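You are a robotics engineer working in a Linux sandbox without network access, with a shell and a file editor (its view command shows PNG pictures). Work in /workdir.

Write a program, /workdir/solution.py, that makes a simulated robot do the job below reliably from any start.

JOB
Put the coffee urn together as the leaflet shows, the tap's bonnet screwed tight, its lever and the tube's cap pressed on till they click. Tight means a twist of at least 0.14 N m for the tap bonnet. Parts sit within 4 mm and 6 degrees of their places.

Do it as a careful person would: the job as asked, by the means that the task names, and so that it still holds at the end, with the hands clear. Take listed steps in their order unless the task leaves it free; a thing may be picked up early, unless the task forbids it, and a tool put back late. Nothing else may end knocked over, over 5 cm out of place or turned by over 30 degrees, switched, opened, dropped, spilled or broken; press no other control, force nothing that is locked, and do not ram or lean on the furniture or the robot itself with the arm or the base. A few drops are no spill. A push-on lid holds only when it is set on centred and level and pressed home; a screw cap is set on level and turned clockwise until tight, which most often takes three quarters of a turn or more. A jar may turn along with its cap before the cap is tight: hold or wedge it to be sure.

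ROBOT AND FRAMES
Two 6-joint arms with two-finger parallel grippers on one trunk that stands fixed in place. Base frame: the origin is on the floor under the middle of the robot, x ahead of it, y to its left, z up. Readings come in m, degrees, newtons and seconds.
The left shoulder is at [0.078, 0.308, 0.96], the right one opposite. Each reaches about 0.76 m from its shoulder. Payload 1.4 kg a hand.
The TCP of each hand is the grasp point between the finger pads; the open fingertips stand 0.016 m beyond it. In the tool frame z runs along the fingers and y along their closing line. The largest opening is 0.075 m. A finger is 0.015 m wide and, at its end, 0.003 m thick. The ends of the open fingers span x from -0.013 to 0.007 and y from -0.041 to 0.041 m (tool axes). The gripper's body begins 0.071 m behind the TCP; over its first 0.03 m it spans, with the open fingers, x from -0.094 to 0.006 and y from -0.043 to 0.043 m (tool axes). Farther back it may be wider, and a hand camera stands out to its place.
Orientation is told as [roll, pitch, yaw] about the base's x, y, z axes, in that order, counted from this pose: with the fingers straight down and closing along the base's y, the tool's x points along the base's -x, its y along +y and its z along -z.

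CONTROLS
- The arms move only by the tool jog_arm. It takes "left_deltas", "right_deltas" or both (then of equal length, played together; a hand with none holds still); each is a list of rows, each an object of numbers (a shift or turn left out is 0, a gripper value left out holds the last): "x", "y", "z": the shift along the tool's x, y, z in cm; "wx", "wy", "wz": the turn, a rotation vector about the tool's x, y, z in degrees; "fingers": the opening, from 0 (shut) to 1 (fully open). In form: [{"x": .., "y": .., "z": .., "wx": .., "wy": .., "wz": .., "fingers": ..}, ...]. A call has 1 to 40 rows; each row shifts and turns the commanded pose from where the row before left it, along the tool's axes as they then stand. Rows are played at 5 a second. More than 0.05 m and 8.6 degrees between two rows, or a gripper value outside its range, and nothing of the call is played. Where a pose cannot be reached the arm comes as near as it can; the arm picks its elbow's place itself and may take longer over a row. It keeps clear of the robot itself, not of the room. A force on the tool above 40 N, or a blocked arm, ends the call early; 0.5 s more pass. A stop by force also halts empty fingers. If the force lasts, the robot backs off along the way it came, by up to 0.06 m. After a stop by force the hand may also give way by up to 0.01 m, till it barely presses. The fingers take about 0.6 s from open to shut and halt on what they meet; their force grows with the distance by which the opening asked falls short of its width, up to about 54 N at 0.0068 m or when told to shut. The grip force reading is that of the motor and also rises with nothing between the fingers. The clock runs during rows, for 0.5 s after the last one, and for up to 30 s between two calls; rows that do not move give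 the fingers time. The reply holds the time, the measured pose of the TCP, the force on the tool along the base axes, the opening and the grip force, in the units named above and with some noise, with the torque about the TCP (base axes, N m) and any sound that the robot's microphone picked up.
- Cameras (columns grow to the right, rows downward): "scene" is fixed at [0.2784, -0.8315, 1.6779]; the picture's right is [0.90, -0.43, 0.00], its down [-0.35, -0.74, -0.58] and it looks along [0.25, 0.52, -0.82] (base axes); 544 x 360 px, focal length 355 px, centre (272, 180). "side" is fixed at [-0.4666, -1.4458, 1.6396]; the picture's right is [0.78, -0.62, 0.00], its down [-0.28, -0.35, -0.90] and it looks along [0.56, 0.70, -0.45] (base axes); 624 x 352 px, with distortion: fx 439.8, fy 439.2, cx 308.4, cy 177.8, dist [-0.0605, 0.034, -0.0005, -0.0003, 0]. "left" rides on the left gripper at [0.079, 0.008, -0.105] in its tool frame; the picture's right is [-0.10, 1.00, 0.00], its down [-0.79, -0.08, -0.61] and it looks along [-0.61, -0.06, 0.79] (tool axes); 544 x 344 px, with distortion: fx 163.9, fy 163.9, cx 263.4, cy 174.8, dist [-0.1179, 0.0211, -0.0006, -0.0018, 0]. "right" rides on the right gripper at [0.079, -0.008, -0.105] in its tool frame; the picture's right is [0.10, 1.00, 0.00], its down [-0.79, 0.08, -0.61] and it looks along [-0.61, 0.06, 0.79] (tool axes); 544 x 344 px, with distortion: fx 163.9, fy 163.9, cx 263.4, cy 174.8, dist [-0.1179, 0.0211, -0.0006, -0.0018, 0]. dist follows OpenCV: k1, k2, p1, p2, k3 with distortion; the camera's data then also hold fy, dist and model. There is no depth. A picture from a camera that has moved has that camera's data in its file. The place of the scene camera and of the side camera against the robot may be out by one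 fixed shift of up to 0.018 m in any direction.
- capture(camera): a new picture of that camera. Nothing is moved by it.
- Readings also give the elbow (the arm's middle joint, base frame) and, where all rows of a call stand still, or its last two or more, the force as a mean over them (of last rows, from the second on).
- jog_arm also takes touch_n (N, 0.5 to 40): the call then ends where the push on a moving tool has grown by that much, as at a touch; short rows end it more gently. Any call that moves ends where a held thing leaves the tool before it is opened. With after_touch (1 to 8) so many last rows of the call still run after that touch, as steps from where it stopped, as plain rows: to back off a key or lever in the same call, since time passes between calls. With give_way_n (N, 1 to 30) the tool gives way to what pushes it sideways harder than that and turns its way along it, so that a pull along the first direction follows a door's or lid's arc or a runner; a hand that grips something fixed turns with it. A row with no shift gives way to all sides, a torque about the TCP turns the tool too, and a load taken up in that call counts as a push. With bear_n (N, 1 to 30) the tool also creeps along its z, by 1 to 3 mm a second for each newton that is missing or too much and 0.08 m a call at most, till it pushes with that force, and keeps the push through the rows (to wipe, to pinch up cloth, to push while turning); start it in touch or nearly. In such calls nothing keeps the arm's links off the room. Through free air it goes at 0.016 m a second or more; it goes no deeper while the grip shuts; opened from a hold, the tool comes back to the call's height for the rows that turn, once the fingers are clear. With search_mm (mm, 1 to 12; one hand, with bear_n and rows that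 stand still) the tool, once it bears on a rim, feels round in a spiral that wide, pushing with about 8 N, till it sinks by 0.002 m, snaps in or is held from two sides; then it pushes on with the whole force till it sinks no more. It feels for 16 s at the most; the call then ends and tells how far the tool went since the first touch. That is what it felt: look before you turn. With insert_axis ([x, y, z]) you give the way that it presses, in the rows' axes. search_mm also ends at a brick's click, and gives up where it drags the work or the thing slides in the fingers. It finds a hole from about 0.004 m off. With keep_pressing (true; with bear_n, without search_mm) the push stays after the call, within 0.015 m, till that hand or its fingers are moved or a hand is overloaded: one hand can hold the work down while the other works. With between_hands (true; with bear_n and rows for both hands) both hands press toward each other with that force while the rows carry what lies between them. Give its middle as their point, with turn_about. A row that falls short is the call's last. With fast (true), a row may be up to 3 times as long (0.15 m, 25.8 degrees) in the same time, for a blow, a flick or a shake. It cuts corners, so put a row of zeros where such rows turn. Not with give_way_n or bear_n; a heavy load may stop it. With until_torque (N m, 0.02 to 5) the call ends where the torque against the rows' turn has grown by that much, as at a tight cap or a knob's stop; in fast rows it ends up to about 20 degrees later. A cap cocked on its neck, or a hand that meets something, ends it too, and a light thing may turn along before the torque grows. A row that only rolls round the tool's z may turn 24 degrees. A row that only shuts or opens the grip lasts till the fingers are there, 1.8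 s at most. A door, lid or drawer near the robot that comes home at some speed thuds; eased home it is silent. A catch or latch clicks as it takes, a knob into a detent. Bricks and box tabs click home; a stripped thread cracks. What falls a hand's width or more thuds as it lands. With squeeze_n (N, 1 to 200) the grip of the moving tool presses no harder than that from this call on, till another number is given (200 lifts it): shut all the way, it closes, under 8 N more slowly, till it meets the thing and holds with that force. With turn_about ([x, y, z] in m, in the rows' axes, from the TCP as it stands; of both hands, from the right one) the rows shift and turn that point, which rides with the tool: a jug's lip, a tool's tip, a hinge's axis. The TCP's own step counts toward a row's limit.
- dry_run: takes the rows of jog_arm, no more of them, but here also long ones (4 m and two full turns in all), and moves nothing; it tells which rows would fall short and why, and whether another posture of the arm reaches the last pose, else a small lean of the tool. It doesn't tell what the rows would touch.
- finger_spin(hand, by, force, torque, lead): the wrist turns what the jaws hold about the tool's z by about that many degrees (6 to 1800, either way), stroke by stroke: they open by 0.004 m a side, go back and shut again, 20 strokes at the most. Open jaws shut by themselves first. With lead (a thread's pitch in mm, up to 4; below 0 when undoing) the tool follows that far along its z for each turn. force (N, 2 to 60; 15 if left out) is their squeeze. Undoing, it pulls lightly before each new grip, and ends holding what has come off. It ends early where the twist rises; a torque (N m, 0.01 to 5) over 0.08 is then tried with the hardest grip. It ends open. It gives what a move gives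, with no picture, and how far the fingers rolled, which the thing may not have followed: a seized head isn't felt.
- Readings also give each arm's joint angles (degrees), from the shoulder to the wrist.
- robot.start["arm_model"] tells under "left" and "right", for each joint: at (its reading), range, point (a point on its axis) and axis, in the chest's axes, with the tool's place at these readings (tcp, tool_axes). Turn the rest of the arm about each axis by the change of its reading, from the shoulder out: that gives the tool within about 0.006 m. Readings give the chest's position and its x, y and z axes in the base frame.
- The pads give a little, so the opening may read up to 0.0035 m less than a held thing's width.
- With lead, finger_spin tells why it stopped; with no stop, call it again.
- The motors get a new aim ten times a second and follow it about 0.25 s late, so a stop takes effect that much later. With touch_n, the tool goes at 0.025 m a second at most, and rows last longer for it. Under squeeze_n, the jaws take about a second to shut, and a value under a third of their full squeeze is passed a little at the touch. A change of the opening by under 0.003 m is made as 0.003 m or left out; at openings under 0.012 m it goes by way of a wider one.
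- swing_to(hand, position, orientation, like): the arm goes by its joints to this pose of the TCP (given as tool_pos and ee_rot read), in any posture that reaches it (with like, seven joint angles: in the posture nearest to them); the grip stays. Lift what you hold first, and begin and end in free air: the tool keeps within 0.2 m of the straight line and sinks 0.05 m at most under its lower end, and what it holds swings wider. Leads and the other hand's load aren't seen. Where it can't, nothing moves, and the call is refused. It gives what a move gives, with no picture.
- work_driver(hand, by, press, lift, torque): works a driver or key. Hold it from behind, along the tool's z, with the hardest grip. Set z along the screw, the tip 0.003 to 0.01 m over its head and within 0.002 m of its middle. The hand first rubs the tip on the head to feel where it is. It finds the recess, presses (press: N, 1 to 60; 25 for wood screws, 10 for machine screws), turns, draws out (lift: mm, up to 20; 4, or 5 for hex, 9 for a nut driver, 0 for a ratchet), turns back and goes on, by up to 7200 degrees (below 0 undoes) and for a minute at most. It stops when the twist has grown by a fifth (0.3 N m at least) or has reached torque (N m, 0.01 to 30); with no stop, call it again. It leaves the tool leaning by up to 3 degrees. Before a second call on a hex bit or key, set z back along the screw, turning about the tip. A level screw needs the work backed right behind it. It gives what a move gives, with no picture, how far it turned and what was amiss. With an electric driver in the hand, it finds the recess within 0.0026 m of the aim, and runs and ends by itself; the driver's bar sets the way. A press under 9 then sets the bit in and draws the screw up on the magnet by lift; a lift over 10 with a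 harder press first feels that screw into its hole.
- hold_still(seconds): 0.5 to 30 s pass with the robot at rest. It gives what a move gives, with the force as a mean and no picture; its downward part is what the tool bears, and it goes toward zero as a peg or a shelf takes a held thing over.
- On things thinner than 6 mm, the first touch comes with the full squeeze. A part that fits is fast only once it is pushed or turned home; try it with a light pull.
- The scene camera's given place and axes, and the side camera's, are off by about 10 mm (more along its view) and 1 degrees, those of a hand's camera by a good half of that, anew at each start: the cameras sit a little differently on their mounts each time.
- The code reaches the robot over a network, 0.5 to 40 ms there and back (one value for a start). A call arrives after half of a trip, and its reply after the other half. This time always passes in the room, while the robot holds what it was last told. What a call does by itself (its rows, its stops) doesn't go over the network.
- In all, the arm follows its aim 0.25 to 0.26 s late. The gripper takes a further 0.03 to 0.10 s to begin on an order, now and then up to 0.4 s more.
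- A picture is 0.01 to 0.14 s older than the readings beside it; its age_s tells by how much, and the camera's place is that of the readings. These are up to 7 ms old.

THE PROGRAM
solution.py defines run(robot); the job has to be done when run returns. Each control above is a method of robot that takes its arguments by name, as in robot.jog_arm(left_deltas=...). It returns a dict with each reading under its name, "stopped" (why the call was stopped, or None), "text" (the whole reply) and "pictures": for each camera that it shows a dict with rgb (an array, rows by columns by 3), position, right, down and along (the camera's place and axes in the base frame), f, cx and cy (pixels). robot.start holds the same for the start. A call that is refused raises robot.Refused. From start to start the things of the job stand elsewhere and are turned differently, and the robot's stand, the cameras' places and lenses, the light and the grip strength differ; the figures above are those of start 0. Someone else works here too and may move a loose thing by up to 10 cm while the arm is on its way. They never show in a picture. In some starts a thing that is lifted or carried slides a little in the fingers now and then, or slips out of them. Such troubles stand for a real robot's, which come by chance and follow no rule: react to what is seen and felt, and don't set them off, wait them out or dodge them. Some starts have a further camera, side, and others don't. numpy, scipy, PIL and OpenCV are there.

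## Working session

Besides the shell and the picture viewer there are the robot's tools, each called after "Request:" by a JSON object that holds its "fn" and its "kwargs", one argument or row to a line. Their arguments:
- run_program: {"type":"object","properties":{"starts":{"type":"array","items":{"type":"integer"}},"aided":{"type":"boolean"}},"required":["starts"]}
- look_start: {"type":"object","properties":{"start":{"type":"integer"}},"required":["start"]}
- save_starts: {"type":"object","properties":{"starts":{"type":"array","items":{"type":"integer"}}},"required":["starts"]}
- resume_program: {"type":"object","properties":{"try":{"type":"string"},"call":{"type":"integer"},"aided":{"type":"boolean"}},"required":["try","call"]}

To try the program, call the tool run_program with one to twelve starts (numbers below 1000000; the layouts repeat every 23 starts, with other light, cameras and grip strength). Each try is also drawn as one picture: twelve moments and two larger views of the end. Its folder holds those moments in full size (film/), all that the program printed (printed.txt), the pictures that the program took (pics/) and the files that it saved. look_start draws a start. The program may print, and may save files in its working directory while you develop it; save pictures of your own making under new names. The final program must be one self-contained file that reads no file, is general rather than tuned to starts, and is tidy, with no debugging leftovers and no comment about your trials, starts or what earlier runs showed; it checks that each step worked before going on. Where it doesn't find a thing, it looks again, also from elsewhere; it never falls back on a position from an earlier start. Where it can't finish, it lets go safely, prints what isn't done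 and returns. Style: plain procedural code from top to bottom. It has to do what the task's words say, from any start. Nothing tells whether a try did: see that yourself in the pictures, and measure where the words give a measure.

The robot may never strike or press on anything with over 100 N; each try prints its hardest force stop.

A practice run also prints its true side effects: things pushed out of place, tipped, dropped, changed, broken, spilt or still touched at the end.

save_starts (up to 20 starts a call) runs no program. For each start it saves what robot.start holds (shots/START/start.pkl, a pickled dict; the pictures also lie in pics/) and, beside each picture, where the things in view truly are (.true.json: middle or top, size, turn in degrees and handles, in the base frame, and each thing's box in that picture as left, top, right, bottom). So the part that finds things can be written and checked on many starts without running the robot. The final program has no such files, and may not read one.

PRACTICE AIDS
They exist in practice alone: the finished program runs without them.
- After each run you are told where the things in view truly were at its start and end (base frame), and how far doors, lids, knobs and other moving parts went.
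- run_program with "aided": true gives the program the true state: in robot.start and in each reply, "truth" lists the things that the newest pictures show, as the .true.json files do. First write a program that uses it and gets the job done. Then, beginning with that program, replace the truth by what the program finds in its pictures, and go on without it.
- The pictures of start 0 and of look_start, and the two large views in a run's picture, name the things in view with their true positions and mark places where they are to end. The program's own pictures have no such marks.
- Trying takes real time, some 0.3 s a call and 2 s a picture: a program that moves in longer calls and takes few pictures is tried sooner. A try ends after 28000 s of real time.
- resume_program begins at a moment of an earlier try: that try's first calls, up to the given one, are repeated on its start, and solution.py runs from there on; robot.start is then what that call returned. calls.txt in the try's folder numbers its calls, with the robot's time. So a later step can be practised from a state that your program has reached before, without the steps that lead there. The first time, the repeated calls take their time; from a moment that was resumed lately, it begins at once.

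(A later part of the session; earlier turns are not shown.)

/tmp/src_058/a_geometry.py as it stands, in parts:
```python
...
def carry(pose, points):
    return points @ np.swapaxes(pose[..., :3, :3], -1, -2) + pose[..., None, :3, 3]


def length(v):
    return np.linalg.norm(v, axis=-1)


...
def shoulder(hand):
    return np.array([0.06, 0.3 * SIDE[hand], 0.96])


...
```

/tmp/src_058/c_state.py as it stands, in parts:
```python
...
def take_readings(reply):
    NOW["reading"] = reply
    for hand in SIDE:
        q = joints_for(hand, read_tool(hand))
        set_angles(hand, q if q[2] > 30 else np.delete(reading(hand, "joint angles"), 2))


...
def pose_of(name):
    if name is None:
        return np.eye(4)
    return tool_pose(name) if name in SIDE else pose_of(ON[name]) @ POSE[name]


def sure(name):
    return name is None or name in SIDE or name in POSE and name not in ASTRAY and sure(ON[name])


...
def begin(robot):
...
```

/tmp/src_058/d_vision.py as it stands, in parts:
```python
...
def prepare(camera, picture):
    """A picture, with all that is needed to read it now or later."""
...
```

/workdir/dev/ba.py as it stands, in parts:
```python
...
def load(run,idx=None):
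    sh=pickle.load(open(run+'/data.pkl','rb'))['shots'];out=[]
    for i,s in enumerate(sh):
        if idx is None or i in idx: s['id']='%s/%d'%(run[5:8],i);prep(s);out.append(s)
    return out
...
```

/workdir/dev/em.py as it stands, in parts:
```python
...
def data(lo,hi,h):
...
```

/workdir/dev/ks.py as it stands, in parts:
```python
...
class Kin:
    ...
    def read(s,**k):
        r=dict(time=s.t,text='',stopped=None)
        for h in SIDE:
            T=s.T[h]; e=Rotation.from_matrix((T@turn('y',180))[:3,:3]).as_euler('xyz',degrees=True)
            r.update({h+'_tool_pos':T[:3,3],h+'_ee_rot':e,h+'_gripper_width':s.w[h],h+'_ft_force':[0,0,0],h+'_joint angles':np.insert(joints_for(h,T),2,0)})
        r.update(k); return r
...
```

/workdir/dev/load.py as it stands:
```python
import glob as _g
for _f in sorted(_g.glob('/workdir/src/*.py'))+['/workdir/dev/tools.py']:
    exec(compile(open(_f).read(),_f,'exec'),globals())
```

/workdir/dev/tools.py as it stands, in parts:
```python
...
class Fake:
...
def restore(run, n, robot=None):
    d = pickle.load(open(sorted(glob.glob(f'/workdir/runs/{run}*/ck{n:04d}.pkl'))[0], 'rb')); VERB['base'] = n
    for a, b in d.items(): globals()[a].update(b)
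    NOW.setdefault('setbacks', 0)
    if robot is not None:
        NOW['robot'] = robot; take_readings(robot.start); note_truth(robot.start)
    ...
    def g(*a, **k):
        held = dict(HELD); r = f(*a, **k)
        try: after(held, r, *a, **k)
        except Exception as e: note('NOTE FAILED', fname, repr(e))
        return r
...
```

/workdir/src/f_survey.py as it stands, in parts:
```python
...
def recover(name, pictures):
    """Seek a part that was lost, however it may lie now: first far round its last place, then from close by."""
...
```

Request:
{"fn": "run_program", "kwargs": {
  "starts": [402,405,407,411,417,419],
  "aided": true
}}

```text
start 402: the program ran to its end; ended at 1010 s after 527 calls; force stops 0; side effects: urn stem on the floor; picture: runs/061_start402/film.png
truly, at the start (base frame, m): coffee urn middle [0.664, -0.117, 0.87], turned -91.0 degrees; tap plunger middle [0.408, 0.284, 0.789], turned -55.0 degrees; tap spring middle [0.439, 0.239, 0.77], turned -55.0 degrees; sight tube middle [0.505, 0.145, 0.831], turned -55.0 degrees; pump stem middle [0.433, -0.268, 0.835], turned 22.0 degrees; coffee basket middle [0.676, -0.358, 0.775], turned -76.0 degrees; spreader plate middle [0.53, -0.596, 0.748], turned -168.0 degrees; urn lid middle [0.782, 0.186, 0.764], turned 118.0 degrees; tap bonnet middle [0.457, -0.077, 0.749], turned -73.0 degrees; tap lever middle [0.473, 0.191, 0.788], turned -55.0 degrees; tube cap middle [0.525, -0.451, 0.752], turned 10.0 degrees; tap parts board middle [0.456, 0.214, 0.756], turned -55.0 degrees
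truly, at the end (base frame, m): coffee urn middle [0.587, -0.128, 0.87], turned -83.0 degrees; tap plunger middle [0.408, 0.284, 0.789], turned -55.0 degrees; tap spring middle [0.439, 0.239, 0.77], turned -55.0 degrees; sight tube middle [0.571, -0.23, 0.911], turned 32.0 degrees; pump stem middle [-0.127, -0.296, 0.017], turned -123.0 degrees; coffee basket middle [0.676, -0.358, 0.775], turned -76.0 degrees; spreader plate middle [0.53, -0.596, 0.748], turned -168.0 degrees; urn lid middle [0.782, 0.186, 0.764], turned 118.0 degrees; tap bonnet middle [0.457, -0.077, 0.749], turned -73.0 degrees; tap lever middle [0.473, 0.191, 0.788], turned -55.0 degrees; tube cap middle [0.525, -0.451, 0.752], turned 10.0 degrees
Setback: dropped on purpose
Setback: the sight tube has slipped out of the right hand
Setback: dropped on purpose
Setback: the pump stem has slipped out of the right hand
Setback: the pump stem is not found
Setback: the pump stem is not found
Setback: the pump stem is not found
Setback: the pump stem is not found
The urn is put together.

start 405: the program ran to its end; ended at 1100 s after 604 calls; force stops 0; side effects: urn tube on the floor; picture: runs/061_start405/film.png
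truly, at the start (base frame, m): coffee urn middle [0.745, 0.12, 0.87], turned 10.0 degrees; tap plunger middle [0.482, 0.38, 0.789], turned -90.0 degrees; tap spring middle [0.482, 0.325, 0.77], turned -90.0 degrees; sight tube middle [0.483, 0.21, 0.831], turned -90.0 degrees; pump stem middle [0.477, -0.176, 0.835], turned -147.0 degrees; coffee basket middle [0.676, -0.229, 0.775], turned -71.0 degrees; spreader plate middle [0.452, -0.347, 0.748], turned -86.0 degrees; urn lid middle [0.738, 0.436, 0.764], turned -30.0 degrees; tap bonnet middle [0.451, 0.107, 0.749], turned 116.0 degrees; tap lever middle [0.483, 0.267, 0.788], turned -90.0 degrees; tube cap middle [0.421, 0.032, 0.752], turned -72.0 degrees; tap parts board middle [0.482, 0.295, 0.756], turned -90.0 degrees
truly, at the end (base frame, m): coffee urn middle [0.607, 0.082, 0.87], turned 159.0 degrees; tap plunger middle [0.482, 0.38, 0.789], turned -90.0 degrees; tap spring middle [0.482, 0.325, 0.77], turned -90.0 degrees; sight tube middle [-0.192, 0.274, 0.006], turned -97.0 degrees; pump stem middle [0.591, 0.042, 0.885], turned -150.0 degrees; coffee basket middle [0.676, -0.229, 0.775], turned -71.0 degrees; spreader plate middle [0.452, -0.347, 0.748], turned -86.0 degrees; urn lid middle [0.738, 0.436, 0.764], turned -30.0 degrees; tap bonnet middle [0.451, 0.107, 0.749], turned 116.0 degrees; tap lever middle [0.483, 0.267, 0.788], turned -90.0 degrees; tube cap middle [0.421, 0.032, 0.752], turned -72.0 degrees
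Setback: dropped on purpose
Setback: the sight tube has slipped out of the left hand
Setback: the sight tube is not found
Setback: the sight tube is not found
Setback: the sight tube is not found
Setback: the sight tube is not found
Setback: dropped on purpose
Setback: the pump stem has slipped out of the right hand
The urn is put together.

start 407: the program ran to its end; ended at 441 s after 264 calls; force stops 0; side effects: none; picture: runs/061_start407/film.png
truly, at the start (base frame, m): coffee urn middle [0.63, -0.061, 0.87], turned -88.0 degrees; tap plunger middle [0.431, 0.322, 0.789], turned -98.0 degrees; tap spring middle [0.423, 0.268, 0.77], turned -98.0 degrees; sight tube middle [0.406, 0.154, 0.831], turned -98.0 degrees; pump stem middle [0.456, -0.338, 0.835], turned 176.0 degrees; coffee basket middle [0.583, -0.345, 0.775], turned 0.0 degrees; spreader plate middle [0.473, -0.579, 0.748], turned 16.0 degrees; urn lid middle [0.66, 0.272, 0.764], turned -104.0 degrees; tap bonnet middle [0.405, -0.037, 0.749], turned 164.0 degrees; tap lever middle [0.414, 0.21, 0.788], turned -98.0 degrees; tube cap middle [0.379, -0.206, 0.752], turned -132.0 degrees; tap parts board middle [0.418, 0.238, 0.756], turned -98.0 degrees
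truly, at the end (base frame, m): coffee urn middle [0.552, -0.078, 0.87], turned -73.0 degrees; tap plunger middle [0.431, 0.322, 0.789], turned -98.0 degrees; sight tube middle [0.554, -0.181, 0.91], turned -17.0 degrees; pump stem middle [0.592, -0.065, 0.885], turned 154.0 degrees; coffee basket middle [0.59, -0.343, 0.775], turned 0.0 degrees; spreader plate middle [0.473, -0.579, 0.748], turned 16.0 degrees; urn lid middle [0.66, 0.272, 0.764], turned -104.0 degrees; tap bonnet middle [0.405, -0.037, 0.749], turned 164.0 degrees; tap lever middle [0.414, 0.21, 0.788], turned -98.0 degrees; tube cap middle [0.379, -0.206, 0.752], turned -132.0 degrees
Setback: dropped on purpose
Setback: the sight tube has slipped out of the right hand
Setback: dropped on purpose
Setback: the pump stem has slipped out of the right hand
The urn is put together.

start 411: the program ran to its end; ended at 1100 s after 566 calls; force stops 0; side effects: urn stem on the floor; picture: runs/061_start411/film.png
truly, at the start (base frame, m): coffee urn middle [0.686, -0.051, 0.87], turned -2.0 degrees; tap plunger middle [0.396, 0.301, 0.789], turned -69.0 degrees; tap spring middle [0.416, 0.25, 0.77], turned -69.0 degrees; sight tube middle [0.458, 0.143, 0.831], turned -69.0 degrees; pump stem middle [0.415, -0.267, 0.835], turned 164.0 degrees; coffee basket middle [0.624, -0.296, 0.775], turned 18.0 degrees; spreader plate middle [0.561, -0.52, 0.748], turned -83.0 degrees; urn lid middle [0.692, 0.301, 0.764], turned -99.0 degrees; tap bonnet middle [0.367, 0.069, 0.749], turned -84.0 degrees; tap lever middle [0.437, 0.196, 0.788], turned -69.0 degrees; tube cap middle [0.478, -0.204, 0.752], turned -98.0 degrees; tap parts board middle [0.427, 0.222, 0.756], turned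 -69.0 degrees
truly, at the end (base frame, m): coffee urn middle [0.561, -0.029, 0.87], turned -66.0 degrees; tap plunger middle [0.396, 0.301, 0.789], turned -69.0 degrees; tap spring middle [0.416, 0.25, 0.77], turned -69.0 degrees; sight tube middle [0.577, -0.131, 0.91], turned -20.0 degrees; pump stem middle [0.197, -0.705, 0.017], turned 9.0 degrees; coffee basket middle [0.624, -0.296, 0.775], turned 18.0 degrees; spreader plate middle [0.561, -0.52, 0.748], turned -83.0 degrees; urn lid middle [0.692, 0.301, 0.764], turned -99.0 degrees; tap bonnet middle [0.366, 0.068, 0.749], turned -84.0 degrees; tap lever middle [0.437, 0.196, 0.788], turned -69.0 degrees; tube cap middle [0.478, -0.204, 0.752], turned -98.0 degrees
Setback: dropped on purpose
Setback: the sight tube has slipped out of the right hand
Setback: the left hand was stopped: stopped in row 4 (left hand): the held thing left the tool; the commanded pose is now the measured one
Setback: the sight tube has slipped out of the left hand
Setback: dropped on purpose
Setback: the pump stem has slipped out of the right hand
Setback: the pump stem is not found
Setback: the pump stem is not found
Setback: the pump stem is not found
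Setback: the pump stem is not found
The urn is put together.

start 417: the program ran to its end; ended at 975 s after 512 calls; force stops 0; side effects: none; picture: runs/061_start417/film.png
truly, at the start (base frame, m): coffee urn middle [0.634, -0.005, 0.87], turned -96.0 degrees; tap plunger middle [0.399, 0.29, 0.789], turned -93.0 degrees; tap spring middle [0.396, 0.235, 0.77], turned -93.0 degrees; sight tube middle [0.39, 0.12, 0.831], turned -93.0 degrees; pump stem middle [0.343, -0.273, 0.835], turned 157.0 degrees; coffee basket middle [0.583, -0.282, 0.775], turned 83.0 degrees; spreader plate middle [0.437, -0.515, 0.748], turned 114.0 degrees; urn lid middle [0.729, 0.268, 0.764], turned -113.0 degrees; tap bonnet middle [0.363, -0.157, 0.749], turned 75.0 degrees; tap lever middle [0.393, 0.177, 0.788], turned -93.0 degrees; tube cap middle [0.481, -0.175, 0.752], turned -108.0 degrees; tap parts board middle [0.394, 0.205, 0.756], turned -93.0 degrees
truly, at the end (base frame, m): coffee urn middle [0.532, -0.005, 0.87], turned -83.0 degrees; tap plunger middle [0.399, 0.29, 0.789], turned -93.0 degrees; tap spring middle [0.396, 0.235, 0.77], turned -93.0 degrees; sight tube middle [0.516, -0.107, 0.911], turned 61.0 degrees; pump stem middle [0.562, -0.187, 0.757], turned 97.0 degrees; coffee basket middle [0.583, -0.282, 0.775], turned 83.0 degrees; spreader plate middle [0.437, -0.515, 0.748], turned 114.0 degrees; urn lid middle [0.729, 0.268, 0.764], turned -113.0 degrees; tap bonnet middle [0.363, -0.157, 0.749], turned 75.0 degrees; tap lever middle [0.393, 0.177, 0.788], turned -93.0 degrees; tube cap middle [0.482, -0.174, 0.752], turned -108.0 degrees
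Setback: dropped on purpose
Setback: the sight tube has slipped out of the right hand
Setback: dropped on purpose
Setback: the pump stem has slipped out of the right hand
Setback: the pump stem is not found
Setback: the pump stem is not found
Setback: the pump stem is not found
Setback: the pump stem is not found
The urn is put together.

start 419: the program ran to its end; ended at 1041 s after 543 calls; force stops 0; side effects: none; picture: runs/061_start419/film.png
truly, at the start (base frame, m): coffee urn middle [0.665, 0.142, 0.87], turned 178.0 degrees; tap plunger middle [0.343, 0.416, 0.789], turned -86.0 degrees; tap spring middle [0.347, 0.361, 0.77], turned -86.0 degrees; sight tube middle [0.356, 0.247, 0.831], turned -86.0 degrees; pump stem middle [0.419, 0.14, 0.835], turned -131.0 degrees; coffee basket middle [0.597, -0.119, 0.775], turned 180.0 degrees; spreader plate middle [0.532, -0.34, 0.748], turned -81.0 degrees; urn lid middle [0.625, 0.467, 0.764], turned 94.0 degrees; tap bonnet middle [0.43, 0.252, 0.749], turned 78.0 degrees; tap lever middle [0.352, 0.303, 0.788], turned -86.0 degrees; tube cap middle [0.381, 0.0, 0.752], turned 27.0 degrees; tap parts board middle [0.349, 0.331, 0.756], turned -86.0 degrees
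truly, at the end (base frame, m): coffee urn middle [0.613, 0.143, 0.87], turned 170.0 degrees; tap plunger middle [0.343, 0.416, 0.789], turned -86.0 degrees; tap spring middle [0.347, 0.361, 0.77], turned -86.0 degrees; sight tube middle [0.52, 0.189, 0.911], turned 15.0 degrees; pump stem middle [0.578, 0.27, 0.757], turned -44.0 degrees; coffee basket middle [0.597, -0.119, 0.775], turned 180.0 degrees; spreader plate middle [0.532, -0.34, 0.748], turned -81.0 degrees; urn lid middle [0.625, 0.467, 0.764], turned 94.0 degrees; tap bonnet middle [0.43, 0.252, 0.749], turned 78.0 degrees; tap lever middle [0.352, 0.303, 0.788], turned -86.0 degrees; tube cap middle [0.381, 0.0, 0.752], turned 27.0 degrees; tap parts board middle [0.349, 0.331, 0.756], turned -86.0 degrees
Setback: dropped on purpose
Setback: the sight tube has slipped out of the left hand
Setback: dropped on purpose
Setback: the pump stem has slipped out of the left hand
Setback: the pump stem is not found
Setback: the pump stem is not found
Setback: the pump stem is not found
Setback: the pump stem is not where it was
The urn is put together.
```

```bash
cd /workdir && grep -h "DROPPED \(pump\|sight\|tube\)" runs/06[01]*/notes.txt | cut -c1-140 | sed 's/^[0-9]* [0-9]*s DROPPED//' | sort; grep -h "RECOVER pump" runs/061_start41[79]/notes.txt | cut -c1-250
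```

```text
 pump stem [ 0.3915 -0.1691  0.9458] ([0.532, -0.262, 0.757], 97)
 pump stem [ 0.4366 -0.173   1.1114] ([0.496, -0.546, 0.757], 97)
 pump stem [ 0.4712 -0.1938  0.9653] ([0.562, -0.187, 0.757], 97)
 pump stem [ 0.5254 -0.1897  1.1239] ([-0.032, -0.508, 0.017], 97)
 pump stem [ 0.5326 -0.3507  0.9562] ([0.336, -0.405, 0.755], 98)
 pump stem [ 0.5329 -0.0295  0.9541] ([0.541, -0.003, 0.887], 24)
 pump stem [ 0.5417 -0.0818  0.9634] ([0.566, -0.061, 0.882], 50)
 pump stem [ 0.5472 -0.2685  0.9136] ([0.642, -0.282, 0.757], 97)
 pump stem [ 0.5551 -0.1305  1.13  ] ([0.208, -0.574, 0.11], 98)
 pump stem [ 0.5732 -0.103   0.9997] ([0.546, -0.129, 0.835], 0)
 pump stem [ 0.5738 -0.1528  1.0608] ([0.507, -0.209, 0.757], 97)
 pump stem [ 0.5752 -0.3537  0.7729] ([0.469, -0.41, 0.757], 97)
 pump stem [0.4548 0.2374 1.0016] ([0.578, 0.27, 0.757], 97)
 pump stem [0.5647 0.0249 1.0303] ([0.495, 0.053, 0.897], 0)
 sight tube [ 0.4638 -0.0404  0.9479] ([0.356, 0.004, 0.746], 90)
 sight tube [0.4268 0.1364 0.8474] ([0.403, 0.159, 0.832], 4)
 sight tube [0.4305 0.1683 0.8154] ([0.408, 0.17, 0.832], 1)
 sight tube [0.4711 0.2417 0.9377] ([0.535, 0.354, 0.746], 90)
 sight tube [0.4734 0.2029 0.9573] ([0.381, 0.122, 0.746], 90)
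 sight tube [0.4787 0.1661 0.8813] ([0.451, 0.053, 0.758], 98)
 sight tube [0.488  0.2153 1.0134] ([0.399, 0.102, 0.746], 90)
 sight tube [0.491  0.0851 0.8793] ([0.458, 0.075, 0.759], 99)
 sight tube [0.4996 0.1449 0.9098] ([0.474, 0.012, 0.746], 90)
 sight tube [0.544  0.1995 1.0459] ([-0.192, 0.274, 0.006], 90)
 sight tube [0.5527 0.0019 1.0344] ([0.548, 0.215, 0.746], 90)
 sight tube [0.5683 0.1087 0.9285] ([0.474, 0.03, 0.746], 90)
 sight tube [0.5785 0.0547 0.9258] ([0.532, -0.014, 0.746], 90)
 sight tube [0.5874 0.0639 0.9854] ([0.467, 0.143, 0.746], 90)
 tube cap [ 0.3891 -0.071   0.8684] ([0.395, -0.033, 0.755], 90)
 tube cap [ 0.5055 -0.2207  0.9775] ([0.618, -0.201, 0.752], 180)
 tube cap [ 0.5081 -0.2514  1.2618] ([0.536, -0.136, 0.752], 0)
 tube cap [ 0.5139 -0.2097  0.9828] ([0.551, -0.222, 0.752], 180)
 tube cap [ 0.5168 -0.1824  0.9412] ([0.511, -0.208, 0.755], 90)
 tube cap [ 0.5832 -0.1908  0.9189] ([0.542, -0.224, 0.755], 90)
 tube cap [ 0.6314 -0.2045  1.0588] ([1.078, -0.111, 0.755], 90)
 tube cap [0.505  0.0818 0.8913] ([0.085, -0.453, 0.015], 90)
206 347s RECOVER pump stem False  others ['0.51(0.457 -0.007 0.821 t50 b-149)', '0.48(0.474 -0.029 0.814 t56 b152)', '0.45(0.462 -0.028 0.819 t53 b132)'] true ([0.562, -0.187, 0.757], 97, 97.0) 27s
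234 404s RECOVER pump stem False  others ['0.39(0.459 -0.011 0.824 t48 b-154)', '0.39(0.449 -0.016 0.822 t50 b-153)', '0.38(0.473 -0.193 0.835 t0 b14)'] true ([0.562, -0.187, 0.757], 97, 97.0) 40s
262 461s RECOVER pump stem False  others ['0.34(0.490 -0.039 0.804 t66 b-90)', '0.33(0.485 -0.042 0.814 t58 b147)', '0.33(0.485 -0.041 0.811 t60 b144)'] true ([0.562, -0.187, 0.757], 97, 97.0) 51s
292 515s RECOVER pump stem False  others ['0.42(0.455 -0.018 0.822 t50 b161)', '0.40(0.461 -0.011 0.818 t56 b-127)', '0.40(0.451 -0.025 0.828 t45 b144)'] true ([0.562, -0.187, 0.757], 97, 97.0) 28s
311 547s RECOVER pump stem False  others ['0.37(0.461 -0.175 0.824 t48 b124)', '0.35(0.472 -0.191 0.835 t0 b-4)', '0.34(0.480 -0.190 0.777 t84 b170)'] true ([0.562, -0.187, 0.757], 97, 97.0) 14s
339 609s RECOVER pump stem False  others ['0.41(0.470 -0.009 0.814 t57 b-133)', '0.40(0.460 0.006 0.813 t53 b-146)', '0.37(0.441 -0.015 0.823 t49 b-147)'] true ([0.562, -0.187, 0.757], 97, 97.0) 47s
369 669s RECOVER pump stem False  others ['0.54(0.453 -0.010 0.822 t48 b-150)', '0.44(0.452 -0.003 0.826 t50 b-133)', '0.43(0.450 -0.003 0.822 t50 b-163)'] true ([0.562, -0.187, 0.757], 97, 97.0) 35s
397 730s RECOVER pump stem False  others ['0.38(0.449 -0.026 0.826 t46 b-155)', '0.37(0.459 -0.030 0.824 t49 b157)', '0.36(0.465 -0.014 0.817 t53 b-134)'] true ([0.562, -0.187, 0.757], 97, 97.0) 49s
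425 790s RECOVER pump stem False  others ['0.37(0.439 -0.011 0.830 t40 b-178)', '0.36(0.449 -0.012 0.832 t38 b-168)', '0.35(0.480 -0.008 0.818 t54 b-131)'] true ([0.562, -0.187, 0.757], 97, 97.0) 49s
455 849s RECOVER pump stem False  others ['0.52(0.475 -0.027 0.824 t49 b147)', '0.46(0.464 -0.005 0.819 t53 b-152)', '0.42(0.448 -0.013 0.827 t44 b171)'] true ([0.562, -0.187, 0.757], 97, 97.0) 33s
483 909s RECOVER pump stem False  others ['0.39(0.442 -0.021 0.826 t46 b-161)', '0.37(0.465 -0.012 0.830 t40 b-122)', '0.35(0.476 -0.025 0.816 t56 b147)'] true ([0.562, -0.187, 0.757], 97, 97.0) 46s
511 967s RECOVER pump stem False  others ['0.42(0.464 -0.025 0.830 t40 b-131)', '0.41(0.467 -0.025 0.816 t56 b-166)', '0.39(0.466 -0.015 0.816 t56 b-145)'] true ([0.562, -0.187, 0.757], 97, 97.0) 47s
204 344s RECOVER pump stem False  others ['0.46(0.483 0.094 0.830 t40 b-168)', '0.44(0.524 0.176 0.757 t97 b70)', '0.39(0.500 0.081 0.814 t58 b133)'] true ([0.578, 0.27, 0.757], 97, -44.0) 40s
228 394s RECOVER pump stem False  others ['0.60(0.287 0.695 0.757 t97 b87)', '0.57(0.287 0.687 0.757 t97 b88)', '0.56(0.292 0.695 0.757 t97 b88)'] true ([0.578, 0.27, 0.757], 97, -44.0) 29s
256 445s RECOVER pump stem False  others ['0.40(0.539 0.205 0.757 t97 b-107)', '0.37(0.551 0.221 0.757 t97 b-110)', '0.36(0.532 0.201 0.757 t97 b58)'] true ([0.578, 0.27, 0.757], 97, -44.0) 37s
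286 500s RECOVER pump stem False  others ['0.43(0.522 0.161 0.757 t97 b-98)', '0.39(0.527 0.189 0.757 t97 b-105)', '0.39(0.526 0.170 0.757 t97 b-104)'] true ([0.578, 0.27, 0.757], 97, -44.0) 32s
315 557s RECOVER pump stem False  others ['0.50(0.533 0.180 0.757 t97 b70)', '0.40(0.521 0.167 0.757 t97 b-102)', '0.39(0.490 0.212 0.816 t56 b-143)'] true ([0.578, 0.27, 0.757], 97, -44.0) 39s
343 614s RECOVER pump stem False  others ['0.57(0.555 0.182 0.810 t60 b57)', '0.55(0.555 0.183 0.810 t61 b57)', '0.42(0.537 0.183 0.757 t97 b69)'] true ([0.578, 0.27, 0.757], 97, -44.0) 43s
373 671s RECOVER pump stem False  others ['0.42(0.583 0.381 0.757 t97 b112)', '0.42(0.522 0.182 0.757 t97 b-102)', '0.41(0.526 0.198 0.757 t97 b-107)'] true ([0.578, 0.27, 0.757], 97, -44.0) 30s
397 723s RECOVER pump stem False  others ['0.42(0.566 0.376 0.757 t97 b120)', '0.36(0.531 0.189 0.757 t97 b-109)', '0.36(0.504 0.232 0.795 t72 b-135)'] true ([0.578, 0.27, 0.757], 97, -44.0) 35s
425 776s RECOVER pump stem False  others ['0.60(0.278 -0.066 0.757 t97 b88)', '0.44(0.281 -0.068 0.757 t97 b-90)', '0.42(0.277 -0.090 0.757 t97 b88)'] true ([0.578, 0.27, 0.757], 97, -44.0) 42s
465 861s RECOVER pump stem False  others ['0.38(0.561 0.358 0.757 t97 b88)', '0.36(0.557 0.359 0.757 t97 b110)', '0.35(0.272 -0.077 0.757 t97 b86)'] true ([0.578, 0.27, 0.757], 97, -44.0) 67s
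502 946s RECOVER pump stem False  others ['0.47(0.278 -0.068 0.757 t97 b87)', '0.45(0.277 -0.068 0.757 t97 b88)', '0.44(0.277 -0.062 0.757 t97 b89)'] true ([0.578, 0.27, 0.757], 97, -44.0) 70s
539 1028s RECOVER pump stem True 0.63(0.277 -0.067 0.757 t97 b88) others ['0.63(0.283 -0.069 0.757 t97 b-90)', '0.63(0.277 -0.067 0.757 t97 b88)', '0.61(0.278 -0.064 0.757 t97 b89)'] true ([0.578, 0.27, 0.757], 97, -44.0) 71s
```

```bash
cd /workdir && cat dev/rc.py | cut -c1-260; grep -c RECOVER runs/0[456]*/notes.txt | grep -v ":0" | sed 's/runs.//; s/.notes.txt//' | tr '\n' ' '; cat src/d_vision.py | sed -n 1,150p
```

```text
# offline test of recover: python3 dev/rc.py RUN NAME [which]
import sys
exec(open('/workdir/dev/st.py').read().split("if __name__")[0])
def look_about(point): return []
for a in sys.argv[1:]:
    run,nm,w=a.split(':'); name=globals()[nm]; L=[l for l in open(f'/workdir/runs/{run}/notes.txt') if 'RECOVER '+name in l]; n=int(L[int(w)].split()[0])
    ck=max(c for c in [int(f[-8:-4]) for f in glob.glob(f'/workdir/runs/{run}/ck*.pkl')] if c<n-1)
    P=pics(run,ck,ck-19,n); NOW['setbacks']=2; t0=time.time(); recover(name,P); Q=POSE[name]; m=settle(name,Q,P) if sure(name) else 0
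    print(a,sure(name),'%.2f'%m,carry(Q,np.array([[0,0,HEIGHT[name]/2]]))[0].round(3),np.degrees(np.arccos(min(1,Q[2,2]))).round(),TRUTH[name]['centre'],TRUTH[name].get('tilt'),'%.0fs'%(time.time()-t0),flush=True)
045_start18:7 045_start8:9 046_start13:1 046_start3:1 047_start16:1 047_start17:4 047_start18:1 047_start21:1 047_start33:1 047_start9:1 048_start16:25 048_start18:5 048_start21:7 048_start26:4 048_start28:11 048_start3:6 048_start30:6 048_start31:2 048_start41:7 048_start5:12 048_start7:16 048_start8:4 050_start18:2 050_start28:6 050_start30:12 050_start31:15 050_start34:25 050_start35:4 050_start41:4 050_start5:4 050_start7:10 051_start7:2 052_start31:2 053_start34:1 054_start107:1 054_start112:1 054_start115:1 056_start120:1 056_start125:1 056_start127:1 058_start127:1 058_start301:1 058_start303:2 058_start312:1 058_start318:2 060_start400:17 060_start402:7 060_start405:26 060_start407:18 060_start409:6 060_start411:20 060_start414:17 060_start416:9 061_start402:13 061_start405:13 061_start407:3 061_start411:14 061_start417:13 061_start419:13 

# ---------------------------------------------------------------- edges in pictures

def project(picture, points):
    """Pixels of points given in the camera's axes; far outside the picture for what it cannot see."""
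    depth = np.maximum(points[..., 2], 1e-3)
    x, y = points[..., 0] / depth, points[..., 1] / depth
    k1, k2, p1, p2, k3 = map(float, picture.get("dist", np.zeros(5)))
    r = np.minimum(x * x + y * y, 9)
    scale = 1 + r * (k1 + r * (k2 + r * k3))
    u = (x * scale + 2 * p1 * x * y + p2 * (r + 2 * x * x)) * picture["f"] + (picture["cx"] - 0.5)
    v = (y * scale + 2 * p2 * x * y + p1 * (r + 2 * y * y)) * picture.get("fy", picture["f"]) + (picture["cy"] - 0.5)
    return np.clip(np.stack([u, v], -1), -9000, 9000)


def colours(image, pixels):
    flat = pixels.reshape(-1, 2).astype(np.float32)
    grid = np.resize(flat, (len(flat) // 1000 + 1, min(len(flat), 1000) or 1, 2))
    values = cv2.remap(image, grid, None, cv2.INTER_LINEAR)
    return values.reshape((-1,) + image.shape[2:])[:len(flat)].reshape(pixels.shape[:-1] + image.shape[2:])


def edge_samples(solids, spacing):
    """Points on the edges of solids. Each has a place, a direction and the normals of the two faces that meet there.
    A point on a round side has the axis as its place, and a radius: it goes round with the eye."""
    rows, (ex, ey, ez) = [], np.eye(3)

    def add(solid, cue, place, along, first, second, outward, rule, radius=0.0):
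        place = np.atleast_2d(place)
        vectors = [np.broadcast_to(v, place.shape) @ solid["at"][:3, :3].T for v in (along, first, second, outward)]
        rows.append([carry(solid["at"], place)] + vectors + [np.full(len(place), v) for v in (cue, rule, radius)])

    def spread(half):
        count = int(np.clip(2 * half / spacing, 2, 40))
        return ((np.arange(count) + 0.5) / count * 2 - 1)[:, None] * half

    def ring(r):
        around = np.linspace(0, 2 * np.pi, int(np.clip(2 * np.pi * r / spacing, 10, 90)), endpoint=False)[:, None]
        return np.cos(around) * ex + np.sin(around) * ey

    for solid in solids:
        hx, hy, hz, radius, bore = solid["size"]
        for kind, cue in solid["edges"].items():
            rule, end = {"lip": "always", "hole": "always", "collar": "facing"}.get(kind, "contour"), -ez if kind == "bottom" else ez
            if radius < 1 and kind == "sides":
                for side in (-1, 1):
                    add(solid, cue, spread(hz) * ez, ez, ex, ex, 0 * ez, "always", side * radius)
            elif radius < 1 and kind == "bead":
                for side in (-1, 1):
                    add(solid, cue, (radius - hz) * ring(radius), np.cross(ez, ring(radius)), ex, ex, 0 * ez, "always", side * hz)
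            elif radius < 1 and kind == "band":
                for side in (-1, 1):
                    out = ring(2 * radius)
                    add(solid, cue, radius * out + side * hz * ez, np.cross(ez, out), out, out, side * ez, "facing")
            elif radius < 1:
                r = bore if kind == "hole" else radius
                out = ring(r)
                add(solid, cue, r * out + hz * end, np.cross(ez, out), out, end, {"always": out, "facing": ez}.get(rule, out + end), rule)
            else:
                for out, along, a, b in ((ex, ey, hx, hy), (ey, -ex, hy, hx), (-ex, -ey, hx, hy), (-ey, ex, hy, hx)):
                    if kind == "sides":
                        add(solid, cue, a * out + b * along + spread(hz) * ez, ez, out, along, out + along, rule)
                    else:
                        add(solid, cue, a * out + spread(b) * along + hz * end, along, out, end, out + end * (rule == "contour"), rule)
    return dict(zip(("place", "along", "first", "second", "outward", "cue", "rule", "radius"), map(np.concatenate, zip(*rows))))


def finger_edges(width):
    """The inner and outer edges of the fingertips and their ends, in the tool's axes."""
    lines = [((-6, 0, 10), (-34, 0, -29), (-1, -1, 0), 12), ((5, 4, 13), (6, 7.9, -10), (1, 1, 0), 10), ((4.8, 0.8, 16), (4.8, 2.2, 16), (0, 0, 1), 3)]
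    rows = []
    for a, b, outward, count in lines:
        for side in (-1, 1):
            place = (np.linspace(a, b, count) + [0, 500 * width, 0]) * [1, side, 1] / 1000
            along, out = np.tile(unit(place[-1] - place[0]), (count, 1)), np.tile(np.multiply(outward, [1.0, side, 1]), (count, 1))
            rows.append([place, along, out, out, out] + [np.full(count, v) for v in (DARK, "always", 0.0)])
    return dict(zip(("place", "along", "first", "second", "outward", "cue", "rule", "radius"), map(np.concatenate, zip(*rows))))


def outline(samples, poses):
    """The edge points of a thing at these poses in the camera's axes: their places in the thing's axes, the outward
    direction square to the edge and the line of sight, and whether the edge shows."""
    sight = inverse(poses)[..., None, :3, 3].astype(np.float32) - samples["place"].astype(np.float32)
    along, radius = samples["along"].astype(np.float32), samples["radius"][:, None].astype(np.float32)
    toward = sight - (sight * along).sum(-1, keepdims=True) * along
    cosine = np.minimum(np.abs(radius) / (length(toward)[..., None] + 1e-9), 1)
    toward = unit(toward)
    square = np.cross(along, toward)
    out = cosine * toward + np.sign(radius) * np.sqrt(1 - cosine ** 2) * square
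    first, second = (sight * samples["first"]).sum(-1) > 0, (sight * samples["second"]).sum(-1) > 0
    shows = np.where(samples["rule"] == "contour", first != second, (samples["rule"] == "always") | first)
    outward = square * np.sign((square * (out + samples["outward"].astype(np.float32))).sum(-1, keepdims=True))
    return samples["place"].astype(np.float32) + np.abs(radius) * out, outward, shows


def contrast(step, level, cue):
    """How well a step in colour across an edge agrees with the cue."""
    agrees = (step * CUES[cue]).sum(-1)
    return np.where(cue == STEEL, np.maximum(agrees, length(step) / 2.5), agrees) / (level + 30)


def edge_scores(picture, samples, poses, reach):
    """For each pose and edge point, -0.5 to 1 for how well an edge within reach (pixels) agrees; whether it is in the
    clear part of the picture; and whether it faces the camera."""
    places, outward, faces = outline(samples, poses)
    poses = poses.astype(np.float32)
    points = carry(poses, places)
    across = outward @ np.swapaxes(poses[..., :3, :3], -1, -2) * (length(points)[..., None] * np.float32(reach / picture["f"]))
    pixels = project(picture, points - across), project(picture, points + across)
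    inner, outer = (colours(picture["soft" if np.mean(reach) > 2 else "fine"], p) for p in pixels)
    shows = faces & (colours(picture["clear"], pixels[0]) > 250) & (colours(picture["clear"], pixels[1]) > 250)
    return np.clip(contrast(outer - inner, (inner + outer).mean(-1) / 2, samples["cue"]) / 0.22, -0.5, 1), shows, faces


def hidden(solids, eye, points):
    """Which points lie behind one of the solids, seen from the eye."""
    back, size = solids
    start = carry(back, eye[None])
    way = carry(back, points) - start
    way = np.where(np.abs(way) < 1e-9, 1e-9, way)
    a, b = (-size[:, None, :3] - start) / way, (size[:, None, :3] - start) / way
    near, far = np.maximum(np.minimum(a, b).max(-1), 0), np.minimum(np.maximum(a, b).min(-1), 1 - 0.003 / length(way))
    square, middle = (way[..., :2] ** 2).sum(-1), -(way[..., :2] * start[..., :2]).sum(-1)
    middle /= square
    miss = (start[..., :2] ** 2).sum(-1) - square * middle ** 2
    outer, inner = (np.sqrt(np.maximum(np.maximum(size[:, k, None], 0) ** 2 - miss, 0) / square) for k in (3, 4))
    near, far = np.maximum(near, middle - outer), np.minimum(far, middle + outer)
    return ((near < far) & ((near < middle - inner) | (far > middle + inner))).any(0)


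def unhidden(picture, name, samples, pose):
    """Which edge points no thing or arm hides, for a pose of the thing in the camera's axes.
    A black part does not show in front of the urn's black base either."""
    if name in SIDE:
        return np.ones(len(samples["cue"]), bool)
    places, outward, _ = outline(samples, pose)
    camera = pose_of(picture["camera"])
    eye, points = camera[:3, 3], carry(camera @ pose, places + 0.0005 * outward)
    others = {other: pose_of(other) for other in SHAPES if sure(other) and other != name}
    arms = [solid for hand in SIDE if ON[picture["camera"]] != hand for solid in arm_solids(hand, angles(hand))]
    lost = hidden(solids_of({**others, name: camera @ pose}, arms), eye, points)
    if name in (BONNET, CAP) and ON[name] is None and sure(URN):
        lost |= hidden(solids_of({}, placed(URN_BASE, pose_of(URN))), eye, eye + 3 * (points - eye))
    return ~lost


def blank(picture, clear, corners, grow):
    """Blank out what lies between these points, given in the camera's axes."""
    points = np.concatenate([np.linspace(a, corners, 4).reshape(-1, 3) for a in corners[::len(corners) // 12 + 1]] + [corners])
```

```bash
cd /workdir && sed -n 1,14p dev/st.py | cut -c1-250; sed -n 150,190p src/d_vision.py | cut -c1-170
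```

```text
import os; os.environ['KIN']='1'
exec(open('/workdir/dev/load.py').read())
def pics(run,ck,lo,hi):
    d=pickle.load(open(f'/workdir/runs/{run}/data.pkl','rb')); begin(Fake(d['start'])); restore(run,ck); out=[]
    for s in d['shots']:
        if lo<=s['n']<=hi:
            take_readings(s['read']); p=prepare(s['cam'],s)
            if s['cam'] in SIDE: mask_the_hand(p)
            out.append(p)
    return out
if __name__=='__main__':
  rod=tube(4.9, 10.2, 190, sides=STEEL, top=STEEL)
  M={'now':SHAPES[STEM],'lipsteel':[tube(27.4,0,10.2,lip=STEEL),rod,tube(13,110,112.6,lip=STEEL)],'round':[tube(27.4,0,10.2,**all_round(STEEL)),rod,tube(13,110,112.6,**all_round(STEEL))],
   'round2':[tube(27.4,0,10.2,**all_round(STEEL)),rod],'rod':[rod]}
    points = np.concatenate([np.linspace(a, corners, 4).reshape(-1, 3) for a in corners[::len(corners) // 12 + 1]] + [corners])
    points = points[points[:, 2] > 0.3 * length(points)]
    if len(points):
        hull = cv2.convexHull(np.round(project(picture, points)).astype(np.int32))
        cv2.fillConvexPoly(clear, hull, 0)
        cv2.polylines(clear, [hull], True, 0, 2 * grow)


def mask_the_hand(picture):
    """Blank out the picture's border and the camera's own gripper."""
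    picture["clear"] = np.pad(np.full(np.subtract(picture["rgb"].shape[:2], 6), 255, np.uint8), 3)
    if ON[picture["camera"]] in SIDE:
        finger = np.array([(5, 0, 16), (-4, 0, 16), (5, 3, 16), (6, 16, -32), (6, 24, -50), (6, 24, -76), (-62, 0, -58), (6, 0, -70)])
        finger = finger + [0, 500 * picture["width"], 0]
        body = [(x, y, z) for x in (-94, 6) for y in (-46, 46) for z in (-60, -105)] + [(-15, y, -135) for y in (-30, 30)]
        for corners in (finger, finger * [1, -1, 1], np.array(body)):
            blank(picture, picture["clear"], carry(inverse(POSE[picture["camera"]]), corners / 1000), 2)


def prepare(camera, picture):
    """A picture, with all that is needed to read it now or later."""
    image = picture["rgb"].astype(np.float32)
    picture = dict(picture, camera=f"{camera} camera", angles={hand: angles(hand) for hand in SIDE}, width=opening(camera) if camera in SIDE else 0,
                   fine=cv2.GaussianBlur(image, (0, 0), 0.6), soft=cv2.GaussianBlur(image, (0, 0), 1.4))
    mask_the_hand(picture)
    return picture


def photograph(camera):
    return prepare(camera, call("capture", camera=camera)["pictures"][camera])


def motion_in_picture(picture, pose, places):
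    """The pixels of points on a thing, and how they move with small shifts and turns of the thing."""
    pixels = project(picture, carry(pose @ nudge(np.r_[np.zeros((1, 6)), 1e-5 * np.eye(6)]), places.astype(float)))
    return pixels[0], np.moveaxis(pixels[1:] - pixels[0], 0, -1) / 1e-5


def nearest_edges(picture, pixels, normals, cue, reach):
    """How far along each normal the edge lies (pixels), and its strength."""
    steps = np.arange(-reach - 1.5, reach + 1.6, 0.5)
```

```bash
cd /workdir && mkdir -p /tmp/rb && cat > dev/rb_make.py <<'EOF'
# cases for the search benchmark
import os; os.environ['KIN']='1'
exec(open('/workdir/dev/load.py').read())
import collections; C=collections.Counter()
for f in sorted(glob.glob('/workdir/runs/0[456]*/notes.txt')):
    run=f.split('/')[-2]; L=[l for l in open(f) if ' RECOVER ' in l]
    if not L or run<'048': continue
    d=pickle.load(open(f'/workdir/runs/{run}/data.pkl','rb')); cks=[int(g[-8:-4]) for g in glob.glob(f'/workdir/runs/{run}/ck*.pkl')]; seen=collections.Counter()
    if len(open(f'/workdir/runs/{run}/calls.txt').read().strip().split('\n'))!=len(d['log']): continue
    for l in L:
        n=int(l.split()[0]); name=[m for m in GRIPS if 'RECOVER '+m in l][0]; ck=max(c for c in cks if c<n-1 or c==0) if any(c<n-1 for c in cks) else None
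        S=[s for s in d['shots'] if s['n']<=ck][-7:]; A=[s for s in d['shots'] if ck<s['n']<=n]
        if S[-1]['cam']!='scene' or name not in S[-1]['truth']: continue
        A=A[:(len(A)+1)//2]; t=(S+A)[-1]['truth'][name]; c=np.array(t['centre'])
        if c[2]<0.7 or min(length(c[:2]-shoulder(h)[:2]) for h in SIDE)>0.75 or length(np.array(S[0]['truth'][name]['centre'])-c)>0.003: continue
        if name in WIDE and t['tilt']>40: continue
        key=(name,tuple(np.round(c/0.02))); seen[key]+=1
        if seen[key]>2: continue
        C[name]+=1
        pickle.dump(dict(run=run,ck=ck,name=name,truth=t,shots=[{k:v for k,v in s.items() if k not in('truth','pose')} for s in S+A],was=' True ' in l),open(f'/tmp/rb/{name.split()[-1]}_{run}_{n}.pkl','wb'))
    pickle.dump(d['start'],open('/tmp/rb_start.pkl','wb'))
print(C)
EOF
timeout 560 python3 dev/rb_make.py 2>&1 | tail -3 | cut -c1-300; du -sh /tmp/rb; df -h /tmp /workdir | tail -2
cat > dev/rb.py <<'EOF'
# search benchmark: python3 dev/rb.py PATTERN k n [patch.py]
import sys,os; os.environ['KIN']='1'
args=sys.argv[1:]
exec(open('/workdir/dev/load.py').read())
if len(args)>3: exec(open(args[3]).read())
def look_about(point): return []
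START=pickle.load(open('/tmp/rb_start.pkl','rb'))
for f in sorted(sum([glob.glob('/tmp/rb/'+p+'*') for p in args[0].split(',')],[]))[int(args[1])::int(args[2])]:
    c=pickle.load(open(f,'rb')); name=c['name']; begin(Fake(START)); restore(c['run'],c['ck']); P=[]
    for s in c['shots']: take_readings(s['read']); P.append(prepare(s['cam'],s))
    NOW['setbacks']=2; t0=time.time(); last=pose_of(name)[:2,3]; recover(name,P); Q=pose_of(name); t=np.array(c['truth']['centre'])
    err=length(carry(Q,np.array([[0,0,HEIGHT[name]/2]]))[0]-t)
    print(f[8:-4],'MISS' if not sure(name) else 'ok' if err<0.016 else 'FALSE','%.0fmm'%(1000*err),'from last %.2f'%length(t[:2]-last),'from urn %.2f'%length(t[:2]-pose_of(URN)[:2,3]),'z %.3f'%(t[2]-TABLE),'tilt',c['truth'].get('tilt'),'%.0fs'%(time.time()-t0),flush=True)
EOF
cat > dev/rb.sh <<'EOF'
#!/bin/bash
# rb.sh PATTERN TAG [patch]
export OMP_NUM_THREADS=1 OPENBLAS_NUM_THREADS=1
cd /workdir
python3 dev/rb.py "$1" 0 2 $3 > /tmp/rb_$2.0 2>&1 &
python3 dev/rb.py "$1" 1 2 $3 > /tmp/rb_$2.1 2>&1
wait; sort /tmp/rb_$2.[01] > /tmp/rb_$2.txt; awk '{split($1,a,"_"); c[a[1]" "$2]++; t+=$NF} END{for(k in c) print k, c[k]; print "mean s", t/NR}' /tmp/rb_$2.txt | sort | tr '\n' ';' | cut -c1-600
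EOF
chmod +x dev/rb.sh
```

```text
Counter({'pump stem': 34, 'sight tube': 27, 'spreader plate': 18, 'tube cap': 17, 'coffee basket': 14, 'urn lid': 11, 'tap bonnet': 9, 'tap plunger': 7, 'tap lever': 6, 'tap spring': 5})
764M	/tmp/rb
/dev/vda        252G   44G   39G  54% /
/dev/vda        252G   44G   39G  54% /
```

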